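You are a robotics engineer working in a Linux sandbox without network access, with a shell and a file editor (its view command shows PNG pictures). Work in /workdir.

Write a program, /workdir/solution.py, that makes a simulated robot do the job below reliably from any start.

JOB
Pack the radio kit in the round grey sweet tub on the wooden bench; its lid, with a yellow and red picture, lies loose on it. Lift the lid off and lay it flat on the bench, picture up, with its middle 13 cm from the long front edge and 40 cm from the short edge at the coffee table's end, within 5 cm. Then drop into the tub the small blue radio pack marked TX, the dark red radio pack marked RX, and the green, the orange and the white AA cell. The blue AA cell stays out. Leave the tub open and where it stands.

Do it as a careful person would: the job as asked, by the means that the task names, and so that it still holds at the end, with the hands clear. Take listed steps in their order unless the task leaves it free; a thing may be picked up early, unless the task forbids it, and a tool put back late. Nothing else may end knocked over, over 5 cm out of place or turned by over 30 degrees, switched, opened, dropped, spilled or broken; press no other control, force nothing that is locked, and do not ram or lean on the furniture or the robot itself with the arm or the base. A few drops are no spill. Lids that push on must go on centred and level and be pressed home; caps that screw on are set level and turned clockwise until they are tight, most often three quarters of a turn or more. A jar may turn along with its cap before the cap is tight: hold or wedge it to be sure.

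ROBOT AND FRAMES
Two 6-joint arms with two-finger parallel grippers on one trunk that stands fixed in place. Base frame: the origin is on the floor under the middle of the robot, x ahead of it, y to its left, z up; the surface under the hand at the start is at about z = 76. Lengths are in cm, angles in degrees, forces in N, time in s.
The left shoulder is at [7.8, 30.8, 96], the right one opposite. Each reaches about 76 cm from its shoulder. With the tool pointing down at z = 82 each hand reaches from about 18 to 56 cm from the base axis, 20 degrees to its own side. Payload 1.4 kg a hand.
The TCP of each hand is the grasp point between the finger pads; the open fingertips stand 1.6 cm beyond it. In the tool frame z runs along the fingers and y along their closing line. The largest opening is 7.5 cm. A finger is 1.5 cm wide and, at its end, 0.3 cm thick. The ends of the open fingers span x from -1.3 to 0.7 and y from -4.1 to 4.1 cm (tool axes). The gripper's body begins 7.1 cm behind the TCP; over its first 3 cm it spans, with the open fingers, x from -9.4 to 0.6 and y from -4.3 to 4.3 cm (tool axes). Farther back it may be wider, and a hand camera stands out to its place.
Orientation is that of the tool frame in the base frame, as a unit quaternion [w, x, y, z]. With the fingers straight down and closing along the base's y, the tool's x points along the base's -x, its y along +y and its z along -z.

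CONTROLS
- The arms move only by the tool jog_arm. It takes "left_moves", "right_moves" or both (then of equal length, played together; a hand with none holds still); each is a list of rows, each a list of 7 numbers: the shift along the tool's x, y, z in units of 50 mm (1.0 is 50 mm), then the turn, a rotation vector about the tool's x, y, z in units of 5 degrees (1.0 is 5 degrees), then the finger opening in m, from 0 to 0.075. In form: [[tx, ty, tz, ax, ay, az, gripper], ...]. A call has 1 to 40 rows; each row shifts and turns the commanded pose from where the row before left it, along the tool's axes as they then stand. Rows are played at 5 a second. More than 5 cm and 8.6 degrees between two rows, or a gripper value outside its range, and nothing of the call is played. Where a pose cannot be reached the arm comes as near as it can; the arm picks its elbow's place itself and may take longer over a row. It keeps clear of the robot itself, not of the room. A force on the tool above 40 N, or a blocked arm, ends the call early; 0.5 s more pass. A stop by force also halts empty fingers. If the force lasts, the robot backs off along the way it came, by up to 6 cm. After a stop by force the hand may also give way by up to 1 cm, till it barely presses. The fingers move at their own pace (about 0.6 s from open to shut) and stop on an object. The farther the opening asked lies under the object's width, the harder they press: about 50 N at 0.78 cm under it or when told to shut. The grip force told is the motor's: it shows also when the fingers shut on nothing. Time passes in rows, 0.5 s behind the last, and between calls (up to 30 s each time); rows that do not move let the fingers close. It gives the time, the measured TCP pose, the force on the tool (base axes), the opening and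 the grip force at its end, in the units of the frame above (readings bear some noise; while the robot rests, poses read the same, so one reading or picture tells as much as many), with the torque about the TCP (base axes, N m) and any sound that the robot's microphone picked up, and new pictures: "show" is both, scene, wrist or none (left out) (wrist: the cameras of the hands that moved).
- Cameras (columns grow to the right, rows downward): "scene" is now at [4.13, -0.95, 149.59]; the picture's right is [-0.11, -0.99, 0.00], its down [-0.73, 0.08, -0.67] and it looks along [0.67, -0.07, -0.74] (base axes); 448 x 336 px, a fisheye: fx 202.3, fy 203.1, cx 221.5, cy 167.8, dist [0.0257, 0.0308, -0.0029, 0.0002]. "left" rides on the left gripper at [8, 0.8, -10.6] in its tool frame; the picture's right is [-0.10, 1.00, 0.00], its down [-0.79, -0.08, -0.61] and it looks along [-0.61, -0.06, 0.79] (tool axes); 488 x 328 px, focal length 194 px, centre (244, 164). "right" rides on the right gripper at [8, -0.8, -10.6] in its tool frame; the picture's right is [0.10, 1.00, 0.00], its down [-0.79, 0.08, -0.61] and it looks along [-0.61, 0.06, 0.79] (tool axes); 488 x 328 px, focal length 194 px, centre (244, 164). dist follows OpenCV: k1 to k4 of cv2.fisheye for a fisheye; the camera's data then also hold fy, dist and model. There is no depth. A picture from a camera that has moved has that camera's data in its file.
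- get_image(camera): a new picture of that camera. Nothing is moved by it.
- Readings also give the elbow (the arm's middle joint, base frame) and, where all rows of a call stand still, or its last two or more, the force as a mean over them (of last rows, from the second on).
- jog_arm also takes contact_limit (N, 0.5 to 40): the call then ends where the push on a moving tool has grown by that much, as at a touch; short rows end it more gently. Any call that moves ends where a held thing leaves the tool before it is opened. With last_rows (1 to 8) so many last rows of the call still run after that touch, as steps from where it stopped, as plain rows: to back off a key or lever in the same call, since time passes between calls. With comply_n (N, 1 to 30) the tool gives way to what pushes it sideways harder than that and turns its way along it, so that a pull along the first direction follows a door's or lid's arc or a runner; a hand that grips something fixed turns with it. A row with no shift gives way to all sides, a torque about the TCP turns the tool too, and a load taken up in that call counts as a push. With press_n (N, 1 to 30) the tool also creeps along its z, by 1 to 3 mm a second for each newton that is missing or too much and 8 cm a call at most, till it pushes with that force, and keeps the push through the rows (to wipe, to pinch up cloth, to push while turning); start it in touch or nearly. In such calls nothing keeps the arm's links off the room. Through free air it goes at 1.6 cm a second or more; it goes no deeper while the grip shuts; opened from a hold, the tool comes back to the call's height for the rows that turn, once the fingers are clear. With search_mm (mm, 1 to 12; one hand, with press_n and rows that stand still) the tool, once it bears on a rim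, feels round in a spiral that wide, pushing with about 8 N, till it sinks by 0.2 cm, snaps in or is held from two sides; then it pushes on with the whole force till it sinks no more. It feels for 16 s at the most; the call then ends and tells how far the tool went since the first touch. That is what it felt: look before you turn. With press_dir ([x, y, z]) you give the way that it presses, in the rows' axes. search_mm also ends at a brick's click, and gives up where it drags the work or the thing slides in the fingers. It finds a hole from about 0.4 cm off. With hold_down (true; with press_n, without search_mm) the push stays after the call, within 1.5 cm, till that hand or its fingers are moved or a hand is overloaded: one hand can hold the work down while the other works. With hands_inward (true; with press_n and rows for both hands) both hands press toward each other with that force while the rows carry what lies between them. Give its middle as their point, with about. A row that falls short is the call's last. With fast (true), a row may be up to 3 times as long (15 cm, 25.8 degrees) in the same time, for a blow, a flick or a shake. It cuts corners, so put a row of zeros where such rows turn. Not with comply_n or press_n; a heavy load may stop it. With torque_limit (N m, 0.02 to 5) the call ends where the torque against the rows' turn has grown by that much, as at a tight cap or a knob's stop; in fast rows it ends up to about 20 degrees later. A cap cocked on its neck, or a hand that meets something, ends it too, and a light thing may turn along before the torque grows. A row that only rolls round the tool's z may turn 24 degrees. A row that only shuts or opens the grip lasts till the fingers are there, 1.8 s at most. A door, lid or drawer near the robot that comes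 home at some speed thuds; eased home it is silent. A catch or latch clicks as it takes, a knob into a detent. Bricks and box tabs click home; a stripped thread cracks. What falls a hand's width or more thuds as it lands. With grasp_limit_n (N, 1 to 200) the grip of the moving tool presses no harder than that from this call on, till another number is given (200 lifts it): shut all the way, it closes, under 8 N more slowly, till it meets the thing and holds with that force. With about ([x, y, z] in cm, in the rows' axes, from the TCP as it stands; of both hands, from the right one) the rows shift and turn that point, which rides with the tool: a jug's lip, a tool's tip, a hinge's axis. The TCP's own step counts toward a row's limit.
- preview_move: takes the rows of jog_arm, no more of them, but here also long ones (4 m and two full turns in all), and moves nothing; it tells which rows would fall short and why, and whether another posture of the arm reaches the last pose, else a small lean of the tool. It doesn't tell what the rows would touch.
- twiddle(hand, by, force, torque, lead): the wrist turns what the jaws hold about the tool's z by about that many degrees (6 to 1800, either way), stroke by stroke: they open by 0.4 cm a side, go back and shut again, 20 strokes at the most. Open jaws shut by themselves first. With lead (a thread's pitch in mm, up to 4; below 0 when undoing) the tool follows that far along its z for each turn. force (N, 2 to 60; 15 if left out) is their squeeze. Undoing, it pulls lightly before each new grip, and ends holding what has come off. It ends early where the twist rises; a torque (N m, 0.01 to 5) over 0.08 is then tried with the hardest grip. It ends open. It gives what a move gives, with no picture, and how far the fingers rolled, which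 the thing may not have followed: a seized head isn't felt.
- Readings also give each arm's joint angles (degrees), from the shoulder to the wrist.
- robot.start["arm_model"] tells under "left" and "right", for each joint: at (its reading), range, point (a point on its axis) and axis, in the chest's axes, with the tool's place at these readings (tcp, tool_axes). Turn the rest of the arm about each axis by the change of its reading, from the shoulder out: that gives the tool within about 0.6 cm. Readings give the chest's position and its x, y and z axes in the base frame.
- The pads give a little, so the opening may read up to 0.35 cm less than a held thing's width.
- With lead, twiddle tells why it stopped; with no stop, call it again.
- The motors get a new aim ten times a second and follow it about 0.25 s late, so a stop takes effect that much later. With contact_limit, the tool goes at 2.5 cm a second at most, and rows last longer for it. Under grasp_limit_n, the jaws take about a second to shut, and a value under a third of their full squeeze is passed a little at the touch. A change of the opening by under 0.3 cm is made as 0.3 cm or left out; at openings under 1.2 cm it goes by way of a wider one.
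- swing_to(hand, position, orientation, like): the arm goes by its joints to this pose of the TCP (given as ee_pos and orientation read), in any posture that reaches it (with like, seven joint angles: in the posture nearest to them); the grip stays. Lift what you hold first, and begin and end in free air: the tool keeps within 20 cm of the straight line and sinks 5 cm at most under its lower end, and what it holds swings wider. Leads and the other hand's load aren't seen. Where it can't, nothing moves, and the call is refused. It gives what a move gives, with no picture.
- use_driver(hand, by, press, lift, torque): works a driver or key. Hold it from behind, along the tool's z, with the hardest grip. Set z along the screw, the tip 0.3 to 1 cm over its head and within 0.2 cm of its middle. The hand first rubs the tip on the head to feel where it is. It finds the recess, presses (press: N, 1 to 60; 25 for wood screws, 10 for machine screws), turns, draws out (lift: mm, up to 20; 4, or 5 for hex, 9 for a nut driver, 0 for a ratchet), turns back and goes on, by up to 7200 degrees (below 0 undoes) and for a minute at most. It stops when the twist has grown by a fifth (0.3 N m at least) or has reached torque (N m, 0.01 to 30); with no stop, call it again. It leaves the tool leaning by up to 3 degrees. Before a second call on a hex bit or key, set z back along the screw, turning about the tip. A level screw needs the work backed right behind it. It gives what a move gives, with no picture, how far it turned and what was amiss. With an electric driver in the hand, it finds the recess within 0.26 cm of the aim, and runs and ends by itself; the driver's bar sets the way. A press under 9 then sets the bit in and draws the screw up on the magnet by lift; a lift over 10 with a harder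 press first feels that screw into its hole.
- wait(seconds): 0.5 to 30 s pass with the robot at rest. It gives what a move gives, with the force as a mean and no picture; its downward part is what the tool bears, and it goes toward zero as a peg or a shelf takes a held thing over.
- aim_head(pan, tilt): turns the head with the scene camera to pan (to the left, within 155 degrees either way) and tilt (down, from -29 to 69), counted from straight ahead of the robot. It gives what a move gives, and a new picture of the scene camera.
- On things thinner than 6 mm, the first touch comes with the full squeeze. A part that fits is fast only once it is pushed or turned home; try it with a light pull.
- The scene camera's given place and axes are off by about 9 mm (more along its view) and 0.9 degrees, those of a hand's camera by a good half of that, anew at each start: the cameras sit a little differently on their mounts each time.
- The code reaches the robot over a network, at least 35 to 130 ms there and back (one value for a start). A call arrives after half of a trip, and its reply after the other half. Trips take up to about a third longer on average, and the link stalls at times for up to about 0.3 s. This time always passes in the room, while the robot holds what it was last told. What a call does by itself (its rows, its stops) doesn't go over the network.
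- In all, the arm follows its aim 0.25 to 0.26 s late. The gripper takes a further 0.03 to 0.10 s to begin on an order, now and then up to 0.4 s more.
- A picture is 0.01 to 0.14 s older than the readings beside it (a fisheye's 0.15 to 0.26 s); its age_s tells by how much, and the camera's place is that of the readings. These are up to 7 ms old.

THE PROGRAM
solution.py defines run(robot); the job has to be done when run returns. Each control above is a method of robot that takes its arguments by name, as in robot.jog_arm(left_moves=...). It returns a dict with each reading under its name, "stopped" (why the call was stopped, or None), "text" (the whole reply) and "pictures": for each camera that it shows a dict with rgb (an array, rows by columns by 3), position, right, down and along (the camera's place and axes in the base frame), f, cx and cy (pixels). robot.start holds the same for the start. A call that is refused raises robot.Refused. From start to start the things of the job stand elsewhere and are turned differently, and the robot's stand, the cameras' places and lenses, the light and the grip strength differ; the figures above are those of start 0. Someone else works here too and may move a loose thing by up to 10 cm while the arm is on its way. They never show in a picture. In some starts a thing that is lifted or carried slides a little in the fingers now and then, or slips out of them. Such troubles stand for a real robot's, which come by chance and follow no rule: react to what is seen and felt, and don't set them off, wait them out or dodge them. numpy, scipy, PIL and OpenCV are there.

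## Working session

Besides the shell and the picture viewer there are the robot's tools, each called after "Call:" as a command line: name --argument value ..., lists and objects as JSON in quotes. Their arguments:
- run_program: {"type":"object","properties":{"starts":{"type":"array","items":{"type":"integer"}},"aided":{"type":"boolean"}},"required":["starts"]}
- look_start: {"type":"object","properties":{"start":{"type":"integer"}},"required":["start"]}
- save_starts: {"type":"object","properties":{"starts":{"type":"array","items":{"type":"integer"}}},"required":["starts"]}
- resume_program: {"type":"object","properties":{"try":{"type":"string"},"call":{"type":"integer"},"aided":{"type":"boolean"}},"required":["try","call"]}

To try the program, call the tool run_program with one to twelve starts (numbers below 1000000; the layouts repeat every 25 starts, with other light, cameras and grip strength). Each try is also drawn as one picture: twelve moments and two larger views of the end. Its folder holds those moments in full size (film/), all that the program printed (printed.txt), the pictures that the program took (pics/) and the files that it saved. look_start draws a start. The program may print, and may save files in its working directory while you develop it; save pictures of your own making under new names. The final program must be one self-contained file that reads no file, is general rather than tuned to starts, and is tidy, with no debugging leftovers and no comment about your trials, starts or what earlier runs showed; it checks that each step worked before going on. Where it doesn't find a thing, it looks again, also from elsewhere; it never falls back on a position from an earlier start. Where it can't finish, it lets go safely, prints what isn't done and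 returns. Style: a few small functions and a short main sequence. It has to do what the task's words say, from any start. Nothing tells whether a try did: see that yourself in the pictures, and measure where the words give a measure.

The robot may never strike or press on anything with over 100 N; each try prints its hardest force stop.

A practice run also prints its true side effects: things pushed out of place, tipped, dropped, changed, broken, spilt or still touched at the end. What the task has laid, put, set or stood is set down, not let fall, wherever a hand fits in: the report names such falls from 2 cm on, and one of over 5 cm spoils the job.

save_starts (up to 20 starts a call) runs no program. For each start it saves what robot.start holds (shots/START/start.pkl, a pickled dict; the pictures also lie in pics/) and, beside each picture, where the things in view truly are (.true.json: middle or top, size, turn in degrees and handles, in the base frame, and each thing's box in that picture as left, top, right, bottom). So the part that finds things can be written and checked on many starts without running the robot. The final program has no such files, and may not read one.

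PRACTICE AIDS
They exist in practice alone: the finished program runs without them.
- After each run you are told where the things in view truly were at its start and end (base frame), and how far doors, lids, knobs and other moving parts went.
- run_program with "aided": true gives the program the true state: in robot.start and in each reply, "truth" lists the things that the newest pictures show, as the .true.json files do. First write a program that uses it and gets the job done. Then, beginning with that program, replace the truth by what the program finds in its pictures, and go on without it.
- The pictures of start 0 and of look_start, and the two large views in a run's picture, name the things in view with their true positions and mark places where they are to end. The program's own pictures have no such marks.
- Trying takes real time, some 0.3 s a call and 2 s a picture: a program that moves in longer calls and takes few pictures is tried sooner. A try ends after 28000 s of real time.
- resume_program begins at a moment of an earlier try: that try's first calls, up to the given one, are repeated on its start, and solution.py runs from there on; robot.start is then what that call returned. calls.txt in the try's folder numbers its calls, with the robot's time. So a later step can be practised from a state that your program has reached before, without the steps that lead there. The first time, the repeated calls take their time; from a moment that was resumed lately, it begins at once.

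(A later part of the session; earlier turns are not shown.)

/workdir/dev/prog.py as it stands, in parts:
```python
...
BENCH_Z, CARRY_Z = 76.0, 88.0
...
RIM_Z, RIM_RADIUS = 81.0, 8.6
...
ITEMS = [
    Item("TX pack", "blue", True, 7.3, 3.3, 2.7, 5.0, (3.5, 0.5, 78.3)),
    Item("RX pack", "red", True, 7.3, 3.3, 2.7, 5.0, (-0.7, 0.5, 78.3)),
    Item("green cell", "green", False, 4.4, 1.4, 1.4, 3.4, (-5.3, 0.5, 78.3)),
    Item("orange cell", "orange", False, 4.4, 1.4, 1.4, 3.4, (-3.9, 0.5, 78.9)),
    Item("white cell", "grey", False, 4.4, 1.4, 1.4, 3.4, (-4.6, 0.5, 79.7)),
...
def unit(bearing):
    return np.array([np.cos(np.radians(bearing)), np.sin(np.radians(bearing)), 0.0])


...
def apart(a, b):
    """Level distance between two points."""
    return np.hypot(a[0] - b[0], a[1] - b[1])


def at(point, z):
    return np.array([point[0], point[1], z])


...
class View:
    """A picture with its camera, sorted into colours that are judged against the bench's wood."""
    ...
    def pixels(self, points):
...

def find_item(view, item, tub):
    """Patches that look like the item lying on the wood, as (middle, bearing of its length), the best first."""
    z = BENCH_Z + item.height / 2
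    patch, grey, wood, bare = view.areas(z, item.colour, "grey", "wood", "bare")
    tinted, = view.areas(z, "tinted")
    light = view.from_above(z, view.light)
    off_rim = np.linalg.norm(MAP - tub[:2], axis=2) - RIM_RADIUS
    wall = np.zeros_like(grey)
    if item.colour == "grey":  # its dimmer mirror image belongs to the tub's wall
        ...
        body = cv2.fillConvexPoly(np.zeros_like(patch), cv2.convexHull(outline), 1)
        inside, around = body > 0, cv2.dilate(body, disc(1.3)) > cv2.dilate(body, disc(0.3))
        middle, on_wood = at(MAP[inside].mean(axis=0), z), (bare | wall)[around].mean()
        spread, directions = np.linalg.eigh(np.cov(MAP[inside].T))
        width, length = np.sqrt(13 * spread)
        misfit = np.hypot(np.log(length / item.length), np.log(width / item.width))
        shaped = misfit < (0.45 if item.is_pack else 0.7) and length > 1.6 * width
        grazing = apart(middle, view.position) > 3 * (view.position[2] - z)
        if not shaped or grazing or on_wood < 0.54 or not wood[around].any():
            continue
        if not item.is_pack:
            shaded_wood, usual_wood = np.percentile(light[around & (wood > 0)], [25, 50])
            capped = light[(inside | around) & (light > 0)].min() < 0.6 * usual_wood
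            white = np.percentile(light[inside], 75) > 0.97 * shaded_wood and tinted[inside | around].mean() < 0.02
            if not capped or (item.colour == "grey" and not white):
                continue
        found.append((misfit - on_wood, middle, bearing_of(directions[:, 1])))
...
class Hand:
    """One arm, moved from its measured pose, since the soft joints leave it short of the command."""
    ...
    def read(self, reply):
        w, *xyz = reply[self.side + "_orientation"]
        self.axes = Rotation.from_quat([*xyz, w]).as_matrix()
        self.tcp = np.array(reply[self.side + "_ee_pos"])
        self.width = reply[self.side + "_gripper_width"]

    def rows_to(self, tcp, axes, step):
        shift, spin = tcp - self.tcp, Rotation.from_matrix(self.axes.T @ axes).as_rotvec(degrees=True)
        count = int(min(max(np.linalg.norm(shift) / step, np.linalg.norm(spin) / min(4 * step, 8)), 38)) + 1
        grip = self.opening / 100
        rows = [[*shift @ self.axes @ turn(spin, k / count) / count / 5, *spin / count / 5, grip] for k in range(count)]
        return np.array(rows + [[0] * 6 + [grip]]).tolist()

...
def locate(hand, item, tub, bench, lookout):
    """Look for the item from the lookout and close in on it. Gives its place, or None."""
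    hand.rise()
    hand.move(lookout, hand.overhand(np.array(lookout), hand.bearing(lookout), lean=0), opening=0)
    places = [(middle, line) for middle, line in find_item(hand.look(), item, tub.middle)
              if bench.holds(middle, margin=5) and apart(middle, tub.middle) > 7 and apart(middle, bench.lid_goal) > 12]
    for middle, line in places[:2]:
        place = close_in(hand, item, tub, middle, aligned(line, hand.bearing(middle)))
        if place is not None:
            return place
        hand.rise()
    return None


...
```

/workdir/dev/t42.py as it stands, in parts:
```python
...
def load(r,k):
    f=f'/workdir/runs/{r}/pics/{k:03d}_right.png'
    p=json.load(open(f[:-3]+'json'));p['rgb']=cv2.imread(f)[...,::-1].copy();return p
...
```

View /tmp/m3.png

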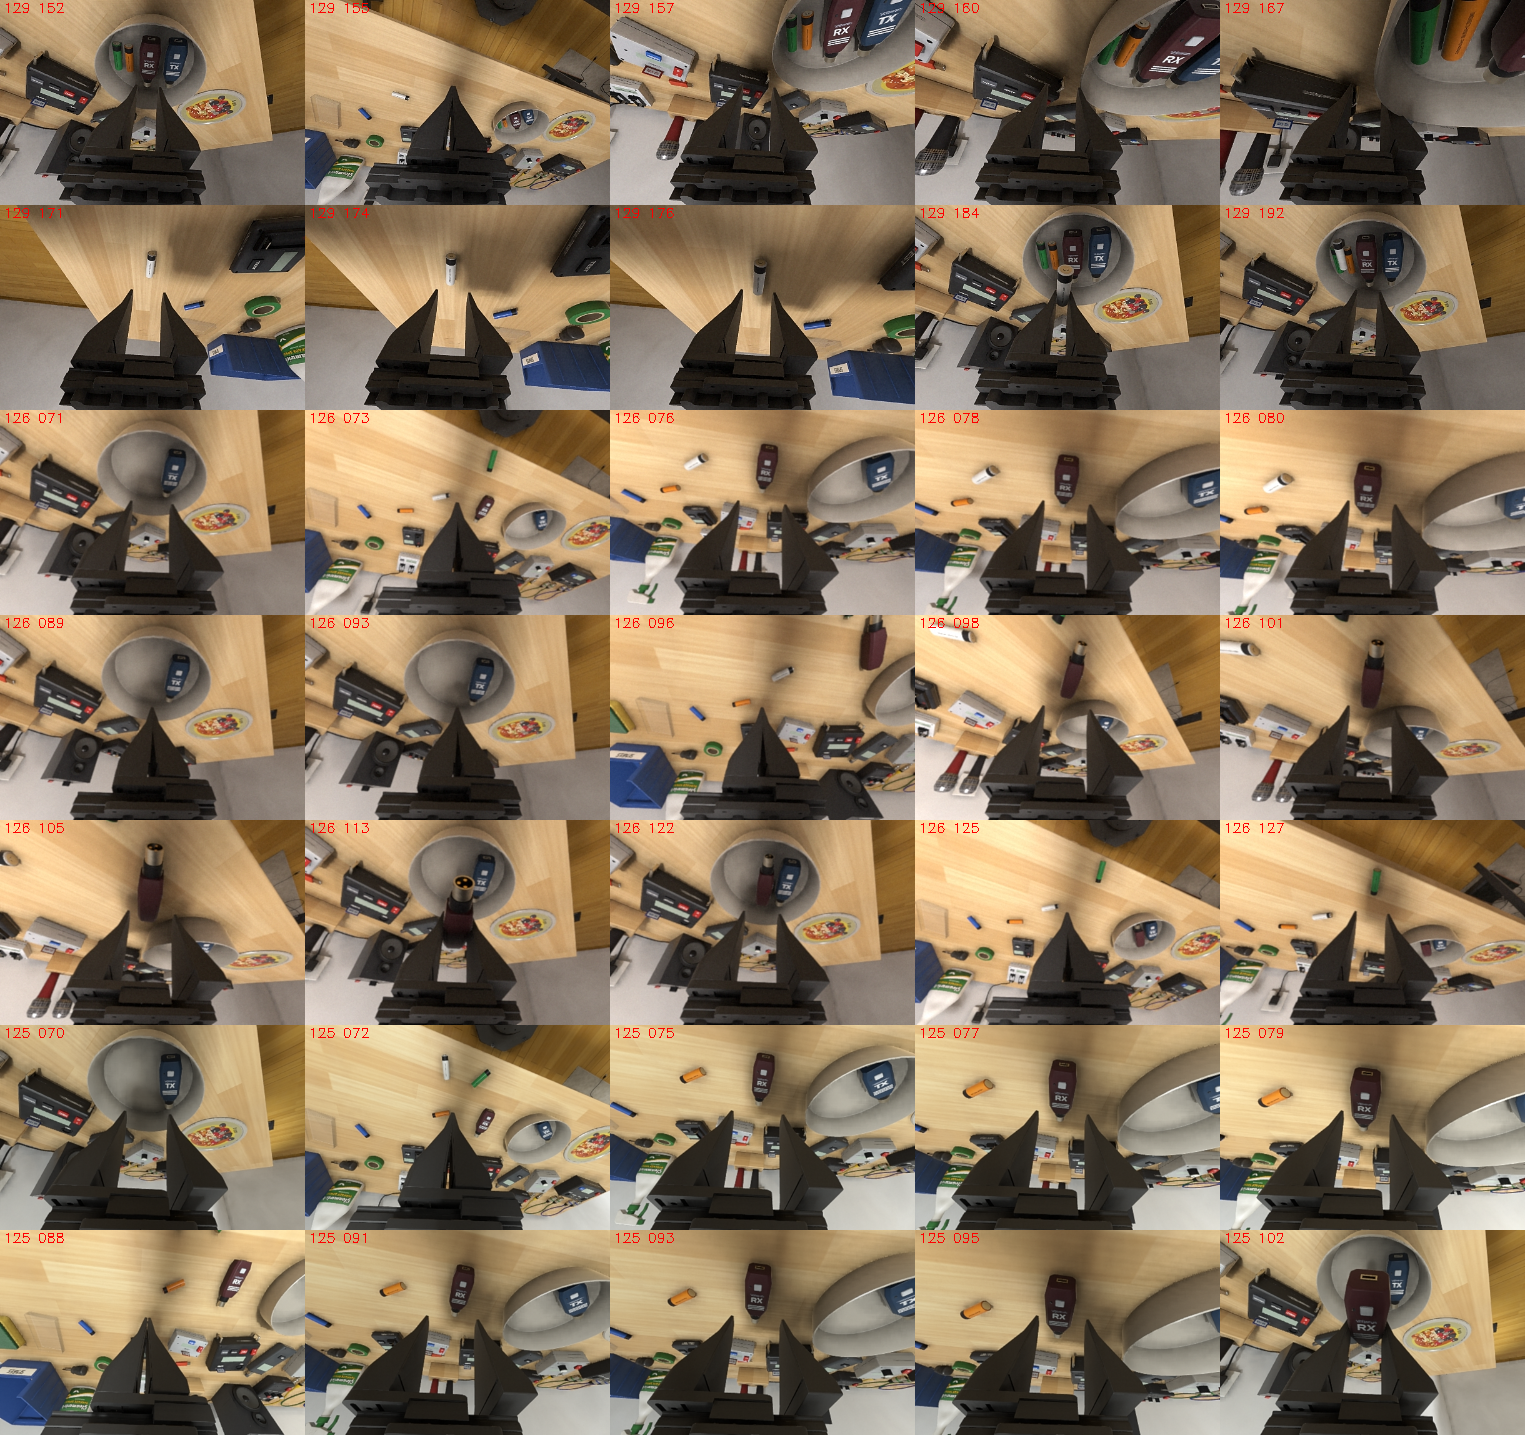

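```bash
cd /workdir/dev && cat > fp.py <<'E'
import sys,glob,json,cv2
from prog import *
d='/workdir/runs/038_start129/pics/';tub=np.array([48,4.8,81.8]);it=ITEMS[4];ims=[]
for n in (155,157,160,167):
    p=json.load(open(d+f'{n}_right.json')); im=cv2.imread(d+f'{n}_right.png'); p['rgb']=im[...,::-1].copy()
    v=View(p); s=find_item(v,it,tub); print(n,[(a.round(1),round(b),round(apart(a,tub),1)) for a,b in s])
    for a,b in s:
        q=v.pixels(np.array([a+2.2*unit(b),a-2.2*unit(b)])).astype(int); cv2.circle(im,tuple(q.mean(0).astype(int).tolist()),int(np.linalg.norm(q[0]-q[1])/2)+6,(0,0,255))
    ims.append(im)
cv2.imwrite('/tmp/m3.png',cv2.resize(np.vstack([np.hstack(ims[:2]),np.hstack(ims[2:])]),None,fx=1.6,fy=1.6))
E
python fp.py; ls
```

```text
155 [(array([ 51.7, -36.7,  76.7]), 88, np.float64(41.7)), (array([57.2,  0.3, 76.7]), -154, np.float64(10.2))]
157 [(array([56.6,  1.1, 76.7]), -141, np.float64(9.4))]
160 [(array([56.4,  3.4, 76.7]), -145, np.float64(8.5))]
167 [(array([53.1,  6.2, 76.7]), -149, np.float64(5.3))]
__pycache__
audit.py
drops.py
ed.py
fp.py
hard.pkl
inj.py
inj_item.py
inj_lid.py
inj_side.py
inj_wall.py
kin.py
last.py
last.sh
led.py
lib.py
look.py
mk.sh
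mont.py
moved.py
nudge.py
p_head.py
p_see.py
packs.pkl
packviews.pkl
pm2.py
pm3.py
pm4.py
pm5.py
pm6.py
prog.py
prog_v1.py
prog_v2.py
prog_v3.py
prog_v4.py
prog_v5.py
prog_v6.py
prog_v7.py
prog_v8.py
prog_v8a.py
proga.py
progb.py
progc.py
progd.py
proge.py
progx.py
reg.py
regerr.py
regsum.py
regtub.py
rim.py
seq.py
shim.py
strip.py
t1.py
t10.py
t11.py
t12.py
t13.py
t14.py
t15.py
t16.py
t17.py
t18.py
t19.py
t2.py
t20.py
t21.py
t22.py
t23.py
t3.py
t30.py
t31.py
t32.py
t33.py
t34.py
t35.py
t36.py
t37.py
t4.py
t40.py
t41.py
t42.py
t43.py
t44.py
t45.py
t46.py
t47.py
t5.py
t6.py
t7.py
t8.py
t9.py
tubviews.pkl
tubviews2.pkl
vis.py
watch.py
watch_lid.py
x_probe.py
```

View /tmp/m3.png

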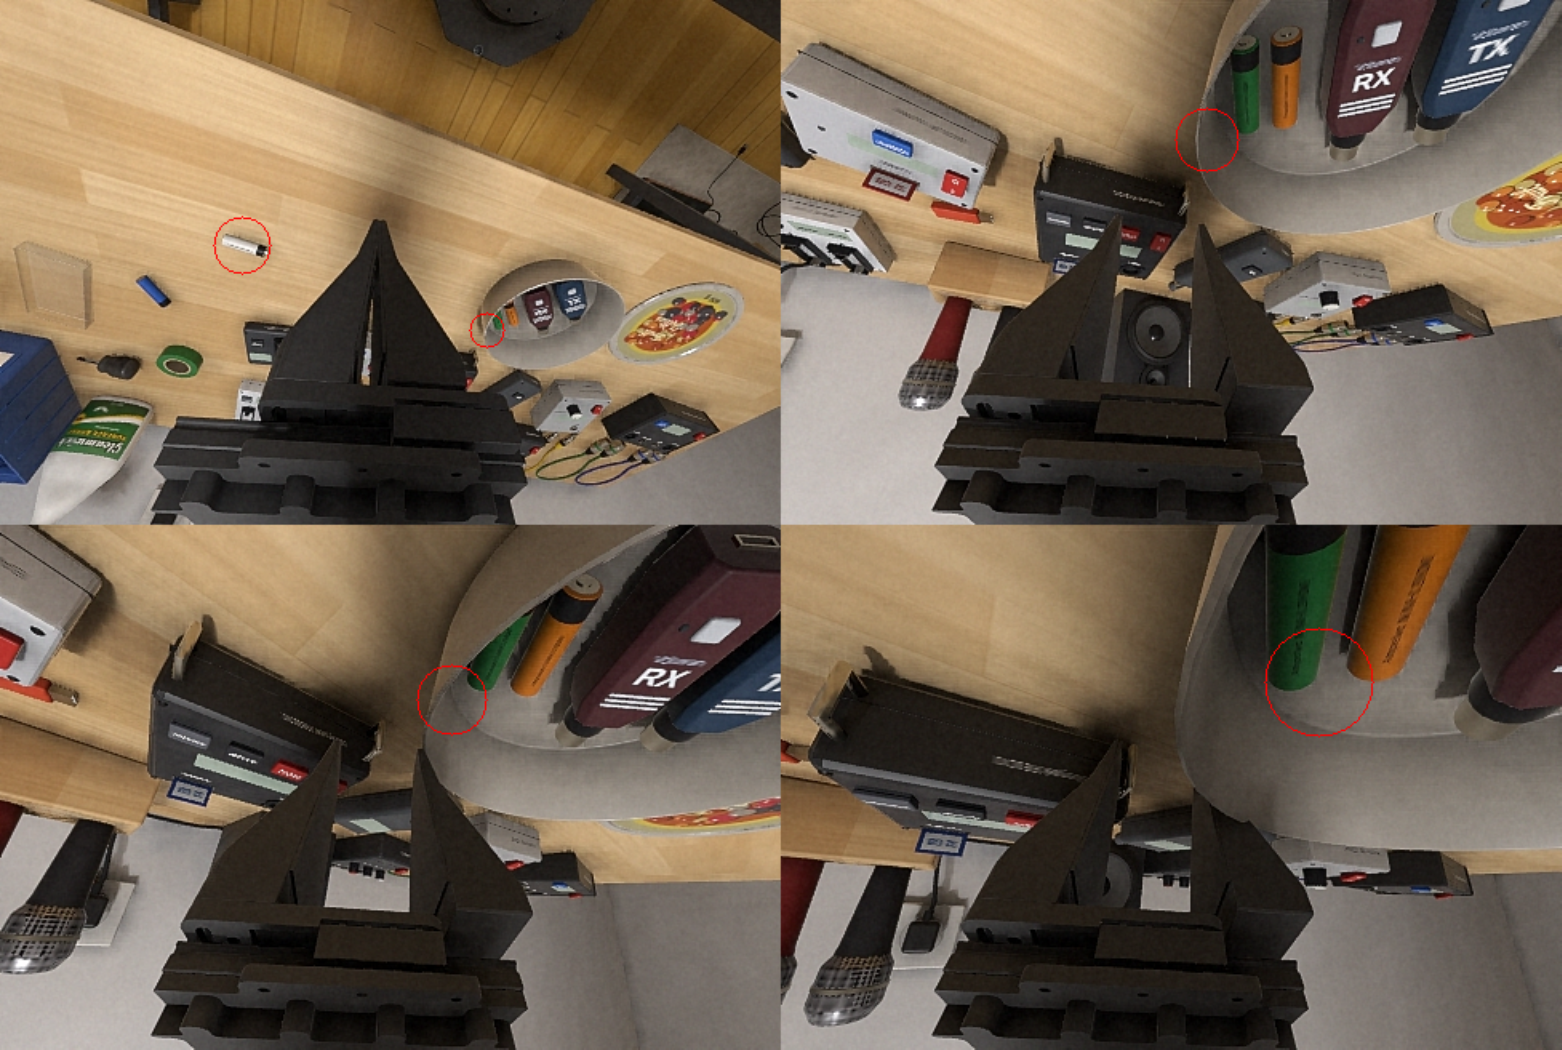

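```bash
cd /workdir/dev && cat reg.py regsum.py; ls -la *.pkl; sed -n 1,40p inj_wall.py
```

```text
# reg.py module : find_item over all logged views with truth
import sys,glob,pickle,importlib,numpy as np,cv2
from multiprocessing import Pool
cv2.setNumThreads(1)
NAMES=['radio transmitter','radio receiver','green AA cell','orange AA cell','white AA cell']
def one(a):
    mod,f=a;P=importlib.import_module(mod);out=[]
    for n,caller,cur,pic,tcp,axes,T in pickle.load(open(f,'rb')):
        if caller not in('close_in','locate') or 'sweet tub' not in T:continue
        k=[i.name for i in P.ITEMS].index(cur);it=P.ITEMS[k]
        if NAMES[k] not in T or (len(sys.argv)>2 and k>1):continue
        t=np.array(T[NAMES[k]]['centre']);tub=P.at(T['sweet tub']['centre'],81.);v=P.View(pic)
        c=P.find_item(v,it,tub)
        px=v.pixels(t[None])[0]
        c0=[x for x in c if P.apart(x[0],t)<5];yaw=P.bearing_of(axes[:,1])-90;pm=None
        if it.is_pack and c0:yaw=P.aligned(c0[0][1],yaw);pm=(P.pack_middle(v,c0[0][0],yaw)-c0[0][0])@P.unit(yaw)
        out.append(dict(pm=pm,yaw=yaw,f=f.split('/')[-2],n=n,caller=caller,k=k,t=t,tub=tub,tcp=tcp,px=px,c=c,T=T[NAMES[k]],lid=T.get('sweet tub lid',{}).get('centre')))
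    return out
if __name__=='__main__':
    fs=[f for f in sorted(glob.glob('/workdir/runs/*/log.pkl')) if f.split('/')[-2][:3]>='010']
    with Pool() as p:R=sum(p.map(one,[(sys.argv[1],f) for f in fs],1),[])
    pickle.dump(R,open(f'/tmp/reg_{sys.argv[1]}.pkl','wb'));print(len(R))
import sys,pickle,numpy as np,collections
np.set_printoptions(precision=1,suppress=True,linewidth=200)
def summ(mod,verbose):
    R=pickle.load(open(f'/tmp/reg_{mod}.pkl','rb'));S=collections.defaultdict(lambda:np.zeros(4,int));miss=[];fp=[]
    for r in R:
        t,tub=r['t'],r['tub'];d=lambda a,b:np.hypot(*(np.array(a)[:2]-np.array(b)[:2]))
        free=t[2]<78.2 and t[2]>76 and d(t,tub)>8.5
        inview=60<r['px'][0]<430 and 25<r['px'][1]<170
        hit=any(d(c[0],t)<5 for c in r['c'])
        x0=tub[0]-18-5
        false=[c for c in r['c'] if d(c[0],t)>=5 and d(c[0],tub)>7 and x0<c[0][0]<x0+42 and -80<c[0][1]<60 and (r['lid'] is None or d(c[0],r['lid'])>12)]
        key=(r['k'],r['caller'])
        if free and inview and (r['caller']=='locate' or d(t,r['tcp'])<7):
            S[key]+=[1,hit,0,0]
            if not hit and r['caller']=='close_in':miss.append((r['f'],r['n'],r['k'],t,r['px']))
        S[key]+=[0,0,1,len(false)>0]
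        if false:fp.append((r['f'],r['n'],r['k'],r['caller'],[c[0][:2] for c in false],t))
    for k in sorted(S):print(mod,k,'hit %d/%d'%(S[k][1],S[k][0]),'false in %d/%d'%(S[k][3],S[k][2]))
    if verbose:
        for m in miss:print('miss',*m)
        for m in fp:print('fp',*m)
    pickle.dump((miss,fp),open('/tmp/miss.pkl','wb'))
for m in sys.argv[1:]:
    if m!='-v':summ(m,'-v' in sys.argv)
-rw-r--r-- 1 agent agent   5767597 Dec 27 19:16 hard.pkl
-rw-r--r-- 1 agent agent 121137818 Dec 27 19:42 packs.pkl
-rw-r--r-- 1 agent agent 224149991 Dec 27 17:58 packviews.pkl
-rw-r--r-- 1 agent agent  96634274 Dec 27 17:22 tubviews.pkl
-rw-r--r-- 1 agent agent 214785906 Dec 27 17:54 tubviews2.pkl

# ======== development drop injector
_ARM = {}
def _drop_rows(hand, rows, when):
    """open the fingers from the first row at which when(tcp) holds"""
    p, R = hand.tcp.copy(), hand.axes.copy()
    for k, r in enumerate(rows):
        p = p + R @ np.array(r[:3]) * 5; R = R @ turn(np.array(r[3:6]), 5)
        if when(p):
            _p('   !! INJECT drop at', p)
            return rows[:k] + [q[:6] + [min(hand.width + 2.5, 7.5) / 100] for q in rows[k:] + rows[-1:] * 2] + rows[-1:] * 3
_rt = Hand.rows_to
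def _rows(s, tcp, axes, step):
    rows = _rt(s, tcp, axes, step)
    if _ARM.get('when') and s.side == 'right' and s.opening == 0 and s.width > 0.2:
        new = _drop_rows(s, rows, _ARM['when'])
        if new: _ARM['when'] = None; return new[:40]
    return rows
Hand.rows_to = _rows
def _rng(robot): return np.random.default_rng(int(abs(sum(robot.start['right_ee_pos']) * 1000)))
_put = put_in
def put_in(hand, item, tub):
    if _ARM.get(item.name): return _put(hand, item, tub)
    _ARM[item.name] = 1; g = _ARM.setdefault('g', _rng(hand.robot))
    az = g.uniform(-150, -55); t = _T[_NAMES[item.name]]; c = np.array(_T['sweet tub']['centre'])
    spot = at(c + (8.9 + item.width / 2 + g.uniform(0.3, 1.0)) * unit(az), 76 + item.height / 2 + 0.3)
    axes = hand.overhand(spot, aligned(az + 90 + g.uniform(-15, 15), hand.bearing(spot)), 8)
    hand.move(at(spot, 88), axes, within=0.5)
    off = np.array(_T[_NAMES[item.name]]['centre']) - hand.tcp
    hand.move(spot - off + 2 * unit(az), axes, step=0.8); hand.move(spot - off, axes, step=0.4); hand.move(opening=hand.width + 0.5)
    _p('   !! INJECT at wall'); hand.rise()
    return False
```

```bash
cd /workdir/dev && sed -i "s/out.append(dict(pm=pm,/out.append(dict(eye=v.position,pm=pm,/" reg.py && time python reg.py prog_v8 && python regsum.py prog_v8 -v | cut -c1-200 && python - <<'E'
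import pickle,numpy as np
from prog import *
np.set_printoptions(precision=1,suppress=True)
R=pickle.load(open('/tmp/reg_prog_v8.pkl','rb'));L=[]
for r in R:
    for c in r['c']:
        s=c[0]-r['eye'];th=apart(r['eye']+s*(81.3-r['eye'][2])/s[2],r['tub'])
        if th<12.5: L.append((round(th,1),'HIT ' if apart(c[0],r['t'])<5 else 'false',r['f'],r['n'],r['k'],r['caller'],'seen %.1f true %.1f'%(apart(c[0],r['tub']),apart(r['t'],r['tub']))))
for l in sorted(L):print(*l)
E
```

```text
2398
prog_v8 (0, 'close_in') hit 389/389 false in 0/398
prog_v8 (0, 'locate') hit 130/134 false in 1/215
prog_v8 (1, 'close_in') hit 427/427 false in 0/449
prog_v8 (1, 'locate') hit 111/128 false in 0/200
prog_v8 (2, 'close_in') hit 269/269 false in 1/271
prog_v8 (2, 'locate') hit 86/86 false in 0/93
prog_v8 (3, 'close_in') hit 266/266 false in 5/278
prog_v8 (3, 'locate') hit 71/72 false in 5/93
prog_v8 (4, 'close_in') hit 281/281 false in 20/288
prog_v8 (4, 'locate') hit 97/98 false in 20/113
fp 010_start26 126 4 locate [array([51.8,  4.7])] [ 43.9 -24.9  76.7]
fp 012_start31 119 4 locate [array([57.9,  1.7])] [ 46.5 -27.5  76.7]
fp 012_start34 129 4 close_in [array([ 27.1, -33.7])] [ 34.9 -17.1  76.7]
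fp 013_start40 123 4 locate [array([56.1,  2.2])] [ 45.7 -26.1  76.7]
fp 013_start42 122 4 close_in [array([60.7, -7.1])] [ 43.  -30.4  76.7]
fp 013_start7 120 4 close_in [array([ 59.2, -10.8])] [ 37.5 -33.3  76.7]
fp 014_start50 131 4 close_in [array([50.6,  4.7])] [ 32.5 -26.4  76.7]
fp 014_start54 100 3 locate [array([ 30.8, -45.5])] [ 40.  -23.2  76.7]
fp 014_start56 121 4 locate [array([56.9,  2.2])] [ 46.5 -27.5  76.7]
fp 014_start58 140 4 close_in [array([ 59.2, -58.7])] [ 44.1 -38.5  76.7]
fp 014_start59 119 4 locate [array([55.2,  0.9])] [ 34.9 -17.1  76.7]
fp 014_start59 121 4 close_in [array([ 27.2, -37.7])] [ 34.9 -17.1  76.7]
fp 014_start59 123 4 close_in [array([ 27.5, -34.5])] [ 34.9 -17.1  76.7]
fp 014_start59 125 4 close_in [array([ 27.8, -30.8])] [ 34.9 -17.1  76.7]
fp 014_start60 123 4 locate [array([50.5, -0.8])] [ 31.7 -33.3  76.7]
fp 014_start60 133 4 close_in [array([ 46. , -41.1]), array([ 32.2, -59.9]), array([ 34.9, -63.2])] [ 31.7 -33.3  76.7]
fp 017_start31 183 4 locate [array([58.8,  2.3])] [ 46.5 -27.5  76.7]
fp 017_start33 179 3 close_in [array([28.2,  9.5])] [ 46.7 -17.6  76.7]
fp 017_start33 219 4 close_in [array([ 58. , -57.7])] [ 44.1 -37.9  76.7]
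fp 017_start34 144 4 locate [array([56.1,  1.1])] [ 34.9 -17.1  76.7]
fp 019_start63 116 3 locate [array([ 32.3, -46.5])] [ 57.9 -34.4  76.7]
fp 019_start64 136 4 locate [array([56.4,  4. ])] [ 38.3 -27.2  76.7]
fp 019_start65 101 3 locate [array([ 30.6, -45. ])] [ 56.5 -26.4  76.7]
fp 021_start75 231 4 close_in [array([ 45.1, -43.2])] [ 32.5 -26.4  76.7]
fp 021_start76 209 4 close_in [array([ 55.7, -59.1])] [ 43.9 -24.9  76.7]
fp 021_start77 141 2 close_in [array([ 66.3, -42.5])] [ 37.8 -23.3  76.7]
fp 021_start77 215 3 close_in [array([ 58.4, -57.8])] [ 51.5 -25.7  76.7]
fp 021_start77 258 4 locate [array([55.8,  2.2])] [ 36.6 -30.2  76.7]
fp 021_start77 271 4 locate [array([59.1,  6.9])] [ 41.3 -24.4  76.7]
fp 021_start78 262 4 close_in [array([ 63.5, -38. ])] [ 55.9 -19.8  76.7]
fp 021_start78 264 4 close_in [array([ 63.8, -38.6])] [ 55.9 -19.8  76.7]
fp 021_start78 273 4 locate [array([32.7, 17.4])] [ 50.4 -21.3  76.7]
fp 021_start78 307 4 locate [array([49. , 58.6])] [ 49.1 -13.2  76.7]
fp 022_start75 343 4 close_in [array([51.5,  6.6])] [41.3 -3.4 76.7]
fp 022_start75 346 4 close_in [array([ 48.6, -17.3]), array([53.3,  8.3])] [41.3 -3.4 76.7]
fp 022_start76 198 4 locate [array([51.7,  5.2])] [ 43.9 -24.9  76.7]
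fp 025_start80 132 4 locate [array([52.9,  0.5])] [ 36.5 -30.1  76.7]
fp 025_start81 128 4 locate [array([56.2,  0.4])] [ 46.5 -27.5  76.7]
fp 025_start84 133 4 locate [array([54.3, -0.7])] [ 34.9 -17.1  76.7]
fp 025_start84 137 4 close_in [array([ 27., -35.])] [ 34.9 -17.1  76.7]
fp 025_start84 140 4 close_in [array([ 27.5, -31.5])] [ 34.9 -17.1  76.7]
fp 025_start86 107 3 close_in [array([ 62.9, -59.9])] [ 59.6 -31.9  76.7]
fp 025_start86 109 3 close_in [array([ 62.2, -58.7])] [ 59.6 -31.9  76.7]
fp 025_start88 104 3 locate [array([ 31.7, -46.8])] [ 57.9 -34.4  76.7]
fp 028_start22 140 4 locate [array([57.4, 12.8])] [ 56.6 -19.3  76.7]
fp 028_start22 142 4 close_in [array([65.1,  4.6])] [ 56.6 -19.3  76.7]
fp 028_start22 144 4 close_in [array([65.1,  7.3])] [ 56.6 -19.3  76.7]
fp 028_start46 106 3 locate [array([ 30.4, -42.9])] [ 55.8 -17.7  76.7]
fp 028_start46 112 3 close_in [array([32.1,  6.3])] [ 55.8 -17.7  76.7]
fp 028_start46 134 4 locate [array([57.8,  8.5])] [ 49.2 -23.3  76.7]
fp 028_start47 36 0 locate [array([ 64.6, -40.3])] [36.5 -7.  77.3]
fp 028_start48 131 4 locate [array([56.7,  7.9])] [ 35.2 -13.7  76.7]
2.7 HIT  017_start31 98 1 locate seen 4.3 true 1.6
6.6 HIT  014_start58 81 1 locate seen 3.9 true 3.0
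6.7 false 014_start57 268 4 locate seen 2.3 true 38.9
6.7 false 025_start82 125 4 locate seen 6.1 true 38.7
7.0 false 018_start37 289 4 close_in seen 16.4 true 11.4
7.0 false 028_start46 134 4 locate seen 6.4 true 33.3
7.1 false 022_start75 343 4 close_in seen 7.3 true 12.6
7.1 false 022_start75 346 4 close_in seen 8.8 true 12.6
7.2 false 014_start57 268 4 locate seen 5.4 true 38.9
7.3 false 013_start7 118 4 locate seen 6.3 true 39.0
7.9 false 028_start22 140 4 locate seen 9.4 true 31.8
8.0 false 028_start47 133 4 locate seen 6.7 true 31.1
8.1 false 010_start26 126 4 locate seen 8.9 true 31.5
8.1 false 014_start60 123 4 locate seen 7.9 true 35.5
8.3 false 013_start40 123 4 locate seen 8.5 true 31.8
8.3 false 019_start64 136 4 locate seen 4.5 true 33.8
8.3 false 022_start76 198 4 locate seen 8.3 true 32.7
8.3 false 028_start46 134 4 locate seen 9.9 true 33.3
8.4 false 013_start41 124 4 locate seen 6.5 true 36.0
8.4 false 014_start50 131 4 close_in seen 7.8 true 33.4
8.4 false 014_start58 136 4 locate seen 6.8 true 38.4
8.5 false 019_start63 168 4 locate seen 6.9 true 32.2
8.5 false 028_start48 131 4 locate seen 9.1 true 27.2
8.6 false 019_start64 136 4 locate seen 8.6 true 33.8
8.9 false 017_start31 183 4 locate seen 10.2 true 33.4
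9.0 false 019_start66 126 4 locate seen 6.8 true 35.6
9.1 false 012_start31 119 4 locate seen 10.1 true 33.1
9.2 false 014_start56 121 4 locate seen 9.2 true 34.0
9.4 false 025_start81 128 4 locate seen 9.4 true 32.5
9.6 false 021_start77 271 4 locate seen 10.7 true 32.6
9.7 false 014_start59 119 4 locate seen 8.5 true 27.2
9.7 false 025_start84 133 4 locate seen 8.5 true 25.7
9.8 false 021_start77 258 4 locate seen 9.1 true 39.4
9.9 false 017_start33 176 3 close_in seen 20.9 true 18.0
10.1 HIT  021_start76 255 4 locate seen 7.7 true 8.8
10.2 HIT  021_start76 243 4 locate seen 7.7 true 8.8
10.2 false 021_start78 307 4 locate seen 6.8 true 15.0
10.3 false 017_start34 144 4 locate seen 8.3 true 28.8
10.3 false 025_start80 132 4 locate seen 10.9 true 35.7
10.5 HIT  018_start35 119 1 locate seen 8.9 true 11.1
10.6 HIT  018_start35 121 1 close_in seen 8.7 true 11.1
10.6 HIT  018_start35 124 1 close_in seen 8.9 true 11.1
10.7 HIT  021_start76 247 4 locate seen 8.2 true 8.8
10.8 HIT  035_start107 152 1 locate seen 10.8 true 12.4
11.2 HIT  018_start35 126 1 close_in seen 9.0 true 11.1
11.2 HIT  022_start76 233 4 locate seen 8.6 true 9.8
11.2 HIT  022_start76 235 4 close_in seen 8.6 true 9.8
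11.3 HIT  018_start35 216 3 close_in seen 11.3 true 12.0
11.4 HIT  036_start110 158 1 locate seen 11.5 true 12.5
11.6 HIT  018_start35 214 3 close_in seen 10.7 true 12.0
11.6 HIT  018_start35 271 4 close_in seen 10.1 true 11.3
11.6 HIT  036_start110 160 1 close_in seen 12.2 true 12.5
11.6 false 022_start75 244 3 locate seen 18.7 true 31.8
11.7 HIT  018_start35 269 4 close_in seen 10.1 true 11.3
11.7 HIT  021_start76 251 4 locate seen 7.7 true 8.8
11.7 HIT  022_start75 102 0 close_in seen 10.3 true 11.5
11.8 HIT  018_start35 166 2 close_in seen 10.7 true 12.0
11.8 HIT  018_start35 168 2 close_in seen 11.0 true 12.0
11.8 HIT  036_start110 162 1 close_in seen 12.2 true 12.5
11.8 HIT  036_start110 164 1 close_in seen 12.1 true 12.5
11.9 HIT  018_start35 219 3 close_in seen 11.2 true 12.0
11.9 HIT  022_start75 280 3 close_in seen 9.5 true 10.7
11.9 HIT  035_start110 178 1 close_in seen 11.9 true 12.8
12.0 HIT  022_start76 238 4 close_in seen 9.0 true 9.8
12.0 false 019_start63 172 4 close_in seen 5.8 true 32.2
12.1 HIT  018_start35 109 1 close_in seen 12.0 true 12.9
12.1 HIT  018_start35 225 3 close_in seen 11.2 true 12.0
12.1 HIT  018_start35 274 4 close_in seen 10.4 true 11.3
12.1 HIT  035_start110 176 1 close_in seen 11.9 true 12.8
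12.1 false 014_start54 100 3 locate seen 19.2 true 30.2
12.2 HIT  010_start28 69 1 close_in seen 12.1 true 12.0
12.2 HIT  018_start35 111 1 close_in seen 12.1 true 12.9
12.2 HIT  018_start35 170 2 close_in seen 11.1 true 12.0
12.2 HIT  021_start76 253 4 locate seen 7.4 true 8.8
12.2 HIT  035_start107 154 1 close_in seen 12.1 true 12.4
12.3 HIT  010_start28 66 1 close_in seen 12.0 true 12.0
12.3 HIT  010_start28 71 1 close_in seen 12.1 true 12.0
12.3 HIT  018_start35 107 1 close_in seen 11.8 true 12.9
12.3 HIT  021_start75 171 2 close_in seen 12.3 true 13.3
12.3 HIT  021_start78 228 3 locate seen 11.1 true 9.9
12.3 HIT  022_start75 100 0 locate seen 10.5 true 11.5
12.3 HIT  022_start75 105 0 close_in seen 10.4 true 11.5
12.4 false 014_start53 101 3 locate seen 18.4 true 29.9
12.4 false 025_start80 109 3 locate seen 20.1 true 37.9
12.5 HIT  022_start75 278 3 locate seen 10.0 true 10.7
12.5 HIT  035_start107 156 1 close_in seen 11.2 true 11.2
real	2m13.638s
user	3m33.093s
sys	0m42.883s
```

```bash
cd /workdir/dev && python - <<'E'
s=open('prog.py').read()
s=s.replace('''def find_item(view, item, tub):''','''def part_of_tub(view, point, tub):
    """Whether what shows at this point lies within the tub's wall or is seen through its opening."""
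    sight = point - view.position
    at_rim = view.position + sight * (tub[2] - view.position[2]) / sight[2]
    return apart(point, tub) < RIM_RADIUS - 1.6 or apart(at_rim, tub) < RIM_RADIUS + 1.4


def find_item(view, item, tub):''')
s=s.replace('''        if not shaped or grazing or on_wood < 0.54 or not wood[around].any():''','''        if not shaped or grazing or on_wood < 0.54 or not wood[around].any() or part_of_tub(view, middle, tub):''')
s=s.replace('''margin=5) and apart(middle, tub.middle) > 7 and apart''','''margin=5) and apart''')
open('prog.py','w').write(s)
E
python fp.py; awk 'length>120' prog.py
cat > ../solution.py <<'E'
import numpy as np
from scipy.spatial.transform import Rotation
def show(tag,r,robot):
    w,*x=r['right_orientation'];A=Rotation.from_quat([*x,w]).as_matrix();p=np.array(r['right_ee_pos'])
    g=robot.get_image(camera='right');t=[t for t in g['truth'] if t['name']=='radio receiver']
    print(tag,p,'w',r['right_gripper_width'],'F',r['right_gripper_force'],r.get('stopped'),[(t['centre'],t['yaw'],t['tilt'],((np.array(t['centre'])-p)@A).round(1)) for t in t]);return A
def run(robot):
    A=show('start',robot.start,robot)
    for k in range(3):
        r=robot.jog_arm(right_moves=[[*(np.array([0,0,1.9])@A/5),0,0,0,0]]*2+[[0]*7]);show(k,r,robot)
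E
```

```text
155 [(array([ 51.7, -36.7,  76.7]), 88, np.float64(41.7))]
157 []
160 []
167 []
```

Call:
resume_program --try "037_start119" --call 80 --aided true

```text
start 119: the program ran to its end; ended at 122 s after 7 calls; force stops 0; side effects: radio rx is still touched; picture: runs/039_start119/film.png
truly, at the start (base frame, cm): sweet tub lid middle [40.7, 4.0, 81.3], turned -90.0 degrees; green AA cell middle [41.4, -30.6, 76.7], turned 89.0 degrees; sweet tub middle [43.0, 5.0, 78.5], turned -90.0 degrees; orange AA cell middle [44.6, -17.8, 76.7], turned 104.0 degrees; white AA cell middle [37.7, -18.3, 76.7], turned 142.0 degrees; radio receiver middle [43.5, -12.0, 77.3], turned -90.0 degrees; radio transmitter middle [31.5, -12.0, 77.3], turned -90.0 degrees; cable test button middle [58.6, 42.0, 80.5], slid to -0.0 (shut 0.0, open 0.2); cable tester power switch middle [59.9, 53.1, 80.6], turned to -12.0 degrees (shut -12.0, open 12.0); tone generator power switch middle [58.4, 26.7, 80.4], turned to -12.0 degrees (shut -12.0, open 12.0); cable tester middle [62.2, 47.0, 78.2], turned -97.0 degrees; copy button middle [57.4, -17.1, 79.9], slid to -0.0 (shut 0.0, open 0.2); erase button middle [59.4, -7.3, 80.5], slid to -0.0 (shut 0.0, open 0.2); stop button middle [59.0, -4.7, 80.5], slid to -0.0 (shut 0.0, open 0.2); backup drive power switch middle [59.6, -14.2, 80.0], turned to -12.0 degrees (shut -12.0, open 12.0); record button middle [58.6, -2.1, 80.5], slid to -0.0 (shut 0.0, open 0.2)
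truly, at the end (base frame, cm): sweet tub lid middle [40.5, 28.2, 76.2], turned -90.0 degrees; green AA cell middle [41.4, -30.6, 76.7], turned 89.0 degrees; sweet tub middle [43.0, 5.0, 78.5], turned -90.0 degrees; orange AA cell middle [44.6, -17.8, 76.7], turned 104.0 degrees; white AA cell middle [37.7, -18.3, 76.7], turned 142.0 degrees; radio receiver middle [42.5, -12.6, 87.7], turned -90.0 degrees; radio transmitter middle [39.9, 6.7, 77.7], turned -45.0 degrees; radio receiver power button middle [39.4, -12.6, 89.2], slid to -0.0 (shut 0.0, open 0.2); copy button middle [57.4, -17.1, 79.9], slid to -0.0 (shut 0.0, open 0.2); backup drive power switch middle [59.6, -14.2, 80.0], turned to -12.0 degrees (shut -12.0, open 12.0); erase button middle [59.4, -7.3, 80.5], slid to -0.0 (shut 0.0, open 0.2); stop button middle [59.0, -4.7, 80.5], slid to -0.0 (shut 0.0, open 0.2); radio transmitter power button middle [37.7, 4.5, 79.1], slid to -0.0 (shut 0.0, open 0.2); card backup drive middle [59.5, -17.5, 77.8], turned -101.0 degrees; record button middle [58.6, -2.1, 80.5], slid to -0.0 (shut 0.0, open 0.2); red memory card middle [61.3, -17.9, 79.5], turned -101.0 degrees
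truly, parts that move: cable test button slides from 0 (shut) to 2 (open) mm: -0 at the start, -0 to -0 on the way, -0 at the end; cable tester power switch turns from -12 (shut) to 12 (open) degrees: -12 at the start, -12 to -12 on the way, -12 at the end; tone generator power switch turns from -12 (shut) to 12 (open) degrees: -12 at the start, -12 to -12 on the way, -12 at the end; copy button slides from 0 (shut) to 2 (open) mm: -0 at the start, -0 to -0 on the way, -0 at the end; erase button slides from 0 (shut) to 2 (open) mm: -0 at the start, -0 to -0 on the way, -0 at the end; stop button slides from 0 (shut) to 2 (open) mm: -0 at the start, -0 to -0 on the way, -0 at the end; backup drive power switch turns from -12 (shut) to 12 (open) degrees: -12 at the start, -12 to -12 on the way, -12 at the end; record button slides from 0 (shut) to 2 (open) mm: -0 at the start, -0 to -0 on the way, -0 at the end
start [ 42.87 -12.46  78.05] w 3.28 F 21.6 None [([42.9, -12.4, 77.4], -89.0, 90, array([0.2, 0.1, 0.6]))]
0 [ 42.4  -12.73  80.9 ] w 3.28 F 21.7 None [([42.3, -12.7, 80.1], -89.0, 88, array([0.3, 0. , 0.7]))]
1 [ 42.58 -12.66  84.69] w 3.28 F 21.8 None [([42.5, -12.6, 83.9], -89.0, 88, array([0.3, 0.1, 0.7]))]
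2 [ 42.58 -12.66  88.44] w 3.28 F 21.5 None [([42.5, -12.6, 87.7], -90.0, 88, array([0.3, 0.1, 0.7]))]
```

```bash
cd /workdir && cat > solution.py <<'E'
def run(robot):
    r=robot.start;print(r['text'][:900])
    g=robot.get_image(camera='right');print([t for t in g['truth'] if t['name']=='radio receiver'])
E
```

```text
(no output)
```

Call:
resume_program --try "037_start119" --call 81 --aided true

```text
start 119: the program ran to its end; ended at 121 s after 1 calls; force stops 0; side effects: none; picture: runs/040_start119/film.png
truly, at the start (base frame, cm): sweet tub lid middle [40.7, 4.0, 81.3], turned -90.0 degrees; green AA cell middle [41.4, -30.6, 76.7], turned 89.0 degrees; sweet tub middle [43.0, 5.0, 78.5], turned -90.0 degrees; orange AA cell middle [44.6, -17.8, 76.7], turned 104.0 degrees; white AA cell middle [37.7, -18.3, 76.7], turned 142.0 degrees; radio receiver middle [43.5, -12.0, 77.3], turned -90.0 degrees; radio transmitter middle [31.5, -12.0, 77.3], turned -90.0 degrees; cable test button middle [58.6, 42.0, 80.5], slid to -0.0 (shut 0.0, open 0.2); cable tester power switch middle [59.9, 53.1, 80.6], turned to -12.0 degrees (shut -12.0, open 12.0); tone generator power switch middle [58.4, 26.7, 80.4], turned to -12.0 degrees (shut -12.0, open 12.0); cable tester middle [62.2, 47.0, 78.2], turned -97.0 degrees; copy button middle [57.4, -17.1, 79.9], slid to -0.0 (shut 0.0, open 0.2); erase button middle [59.4, -7.3, 80.5], slid to -0.0 (shut 0.0, open 0.2); stop button middle [59.0, -4.7, 80.5], slid to -0.0 (shut 0.0, open 0.2); backup drive power switch middle [59.6, -14.2, 80.0], turned to -12.0 degrees (shut -12.0, open 12.0); record button middle [58.6, -2.1, 80.5], slid to -0.0 (shut 0.0, open 0.2)
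truly, at the end (base frame, cm): sweet tub lid middle [40.5, 28.2, 76.2], turned -90.0 degrees; green AA cell middle [41.4, -30.6, 76.7], turned 89.0 degrees; sweet tub middle [43.0, 5.0, 78.5], turned -90.0 degrees; orange AA cell middle [44.6, -17.8, 76.7], turned 104.0 degrees; white AA cell middle [37.7, -18.3, 76.7], turned 142.0 degrees; radio receiver middle [44.6, -12.2, 77.3], turned -60.0 degrees; radio transmitter middle [39.9, 6.7, 77.7], turned -45.0 degrees; radio receiver power button middle [42.0, -13.7, 78.7], slid to -0.0 (shut 0.0, open 0.2); copy button middle [57.4, -17.1, 79.9], slid to -0.0 (shut 0.0, open 0.2); backup drive power switch middle [59.6, -14.2, 80.0], turned to -12.0 degrees (shut -12.0, open 12.0); stop button middle [59.0, -4.7, 80.5], slid to -0.0 (shut 0.0, open 0.2); card backup drive middle [59.5, -17.5, 77.8], turned -101.0 degrees; record button middle [58.6, -2.1, 80.5], slid to -0.0 (shut 0.0, open 0.2); red memory card middle [61.3, -17.9, 79.5], turned -101.0 degrees; recorder power switch middle [58.3, 0.6, 80.6], turned to -12.0 degrees (shut -12.0, open 12.0); field recorder middle [62.2, -3.0, 78.1], turned -82.0 degrees
truly, parts that move: cable test button slides from 0 (shut) to 2 (open) mm: -0 at the start, -0 to -0 on the way, -0 at the end; cable tester power switch turns from -12 (shut) to 12 (open) degrees: -12 at the start, -12 to -12 on the way, -12 at the end; tone generator power switch turns from -12 (shut) to 12 (open) degrees: -12 at the start, -12 to -12 on the way, -12 at the end; copy button slides from 0 (shut) to 2 (open) mm: -0 at the start, -0 to -0 on the way, -0 at the end; erase button slides from 0 (shut) to 2 (open) mm: -0 at the start, -0 to -0 on the way, -0 at the end; stop button slides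 from 0 (shut) to 2 (open) mm: -0 at the start, -0 to -0 on the way, -0 at the end; backup drive power switch turns from -12 (shut) to 12 (open) degrees: -12 at the start, -12 to -12 on the way, -12 at the end; record button slides from 0 (shut) to 2 (open) mm: -0 at the start, -0 to -0 on the way, -0 at the end
t: 120.8
left_ee_pos: [13.93, 56.1, 100.12]
left_orientation: [0.0, -0.498, 0.867, 0.002]
left_ft_force: [0.7, 0.2, 0.6]
left_ft_torque: [0.0, -0.01, 0.0]
left_gripper_width: 7.49
left_gripper_force: 0.0
left_joint angles: [-71.2, 9.6, 0.0, 89.3, 80.9, 90.2, -11.4]
left_elbow: [8.1, 36.01, 121.99]
right_ee_pos: [42.76, -12.51, 87.06]
right_orientation: [0.163, 0.002, 0.987, -0.004]
right_ft_force: [-0.6, 0.5, -0.3]
right_ft_torque: [-0.01, 0.03, 0.01]
right_gripper_width: 0.0
right_gripper_force: 39.4
right_joint angles: [26.4, 26.4, 0.0, 96.7, 40.1, 98.7, 25.2]
right_elbow: [18.31, -23.92, 119.59]
right joints allow a turn about the tool's z of: [90.0, -150.0]
chest position: [0.01, -0.02, 96.0]
chest axes: [[1.0, 0.0, 0.0], [0.0, 1.0, 0.0], [0.0, 0.0, 1.0]]
head pan, tilt: [15.0, 58.0]
stopped in row 6 (right hand): the held thing left the tool; the commanded pose is now the measured o
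[{'name': 'radio receiver', 'centre': [44.6, -12.2, 77.3], 'size': [3.3, 2.7, 9.4], 'yaw': -60.0, 'tilt': 90, 'foot_top_z': [76.0, 78.7]}]
```

```bash
cd /workdir && cat dev/prog.py > solution.py && cat >> solution.py <<'E'

def run(robot):
    h=Hand(robot,'right');h.opening=0
    top=at(h.tcp,CARRY_Z)
    r=robot.jog_arm(right_moves=h.rows_to(top,h.axes,2),grasp_limit_n=200)
    print('RESULT',r['right_ee_pos'],r['right_gripper_width'],r['right_gripper_force'],r['stopped'])
E
```

```text
(no output)
```

Call:
resume_program --try "037_start119" --call 80

```text
start 119: the program ran to its end; ended at 120 s after 1 calls; force stops 0; side effects: radio rx is still touched; picture: runs/041_start119/film.png
truly, at the start (base frame, cm): sweet tub lid middle [40.7, 4.0, 81.3], turned -90.0 degrees; green AA cell middle [41.4, -30.6, 76.7], turned 89.0 degrees; sweet tub middle [43.0, 5.0, 78.5], turned -90.0 degrees; orange AA cell middle [44.6, -17.8, 76.7], turned 104.0 degrees; white AA cell middle [37.7, -18.3, 76.7], turned 142.0 degrees; radio receiver middle [43.5, -12.0, 77.3], turned -90.0 degrees; radio transmitter middle [31.5, -12.0, 77.3], turned -90.0 degrees; cable test button middle [58.6, 42.0, 80.5], slid to -0.0 (shut 0.0, open 0.2); cable tester power switch middle [59.9, 53.1, 80.6], turned to -12.0 degrees (shut -12.0, open 12.0); tone generator power switch middle [58.4, 26.7, 80.4], turned to -12.0 degrees (shut -12.0, open 12.0); cable tester middle [62.2, 47.0, 78.2], turned -97.0 degrees; copy button middle [57.4, -17.1, 79.9], slid to -0.0 (shut 0.0, open 0.2); erase button middle [59.4, -7.3, 80.5], slid to -0.0 (shut 0.0, open 0.2); stop button middle [59.0, -4.7, 80.5], slid to -0.0 (shut 0.0, open 0.2); backup drive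 power switch middle [59.6, -14.2, 80.0], turned to -12.0 degrees (shut -12.0, open 12.0); record button middle [58.6, -2.1, 80.5], slid to -0.0 (shut 0.0, open 0.2)
truly, at the end (base frame, cm): sweet tub lid middle [40.5, 28.2, 76.2], turned -90.0 degrees; green AA cell middle [41.4, -30.6, 76.7], turned 89.0 degrees; sweet tub middle [43.0, 5.0, 78.5], turned -90.0 degrees; orange AA cell middle [44.6, -17.8, 76.7], turned 104.0 degrees; white AA cell middle [37.7, -18.3, 76.7], turned 142.0 degrees; radio receiver middle [42.6, -12.6, 86.0], turned -90.0 degrees; radio transmitter middle [39.9, 6.7, 77.7], turned -45.0 degrees; radio receiver power button middle [39.5, -12.6, 87.5], slid to -0.0 (shut 0.0, open 0.2); backup drive power switch middle [59.6, -14.2, 80.0], turned to -12.0 degrees (shut -12.0, open 12.0); card backup drive middle [59.5, -17.5, 77.8], turned -101.0 degrees; recorder power switch middle [58.3, 0.6, 80.6], turned to -12.0 degrees (shut -12.0, open 12.0); field recorder middle [62.2, -3.0, 78.1], turned -82.0 degrees; cell test button middle [62.0, -31.4, 78.5], slid to -0.0 (shut 0.0, open 0.2); cell tester middle [63.5, -29.5, 77.6], turned -80.0 degrees; music stick middle [70.3, -15.4, 76.4], turned 11.0 degrees; level meter power button middle [61.1, 12.8, 79.1], slid to -0.0 (shut 0.0, open 0.2)
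truly, parts that move: cable test button slides from 0 (shut) to 2 (open) mm: -0 at the start, -0 to -0 on the way, -0 at the end; cable tester power switch turns from -12 (shut) to 12 (open) degrees: -12 at the start, -12 to -12 on the way, -12 at the end; tone generator power switch turns from -12 (shut) to 12 (open) degrees: -12 at the start, -12 to -12 on the way, -12 at the end; copy button slides from 0 (shut) to 2 (open) mm: -0 at the start, -0 to -0 on the way, -0 at the end; erase button slides from 0 (shut) to 2 (open) mm: -0 at the start, -0 to -0 on the way, -0 at the end; stop button slides from 0 (shut) to 2 (open) mm: -0 at the start, -0 to -0 on the way, -0 at the end; backup drive power switch turns from -12 (shut) to 12 (open) degrees: -12 at the start, -12 to -12 on the way, -12 at the end; record button slides from 0 (shut) to 2 (open) mm: -0 at the start, -0 to -0 on the way, -0 at the end
RESULT [42.66, -12.65, 86.77] 3.22 53.6 None
```

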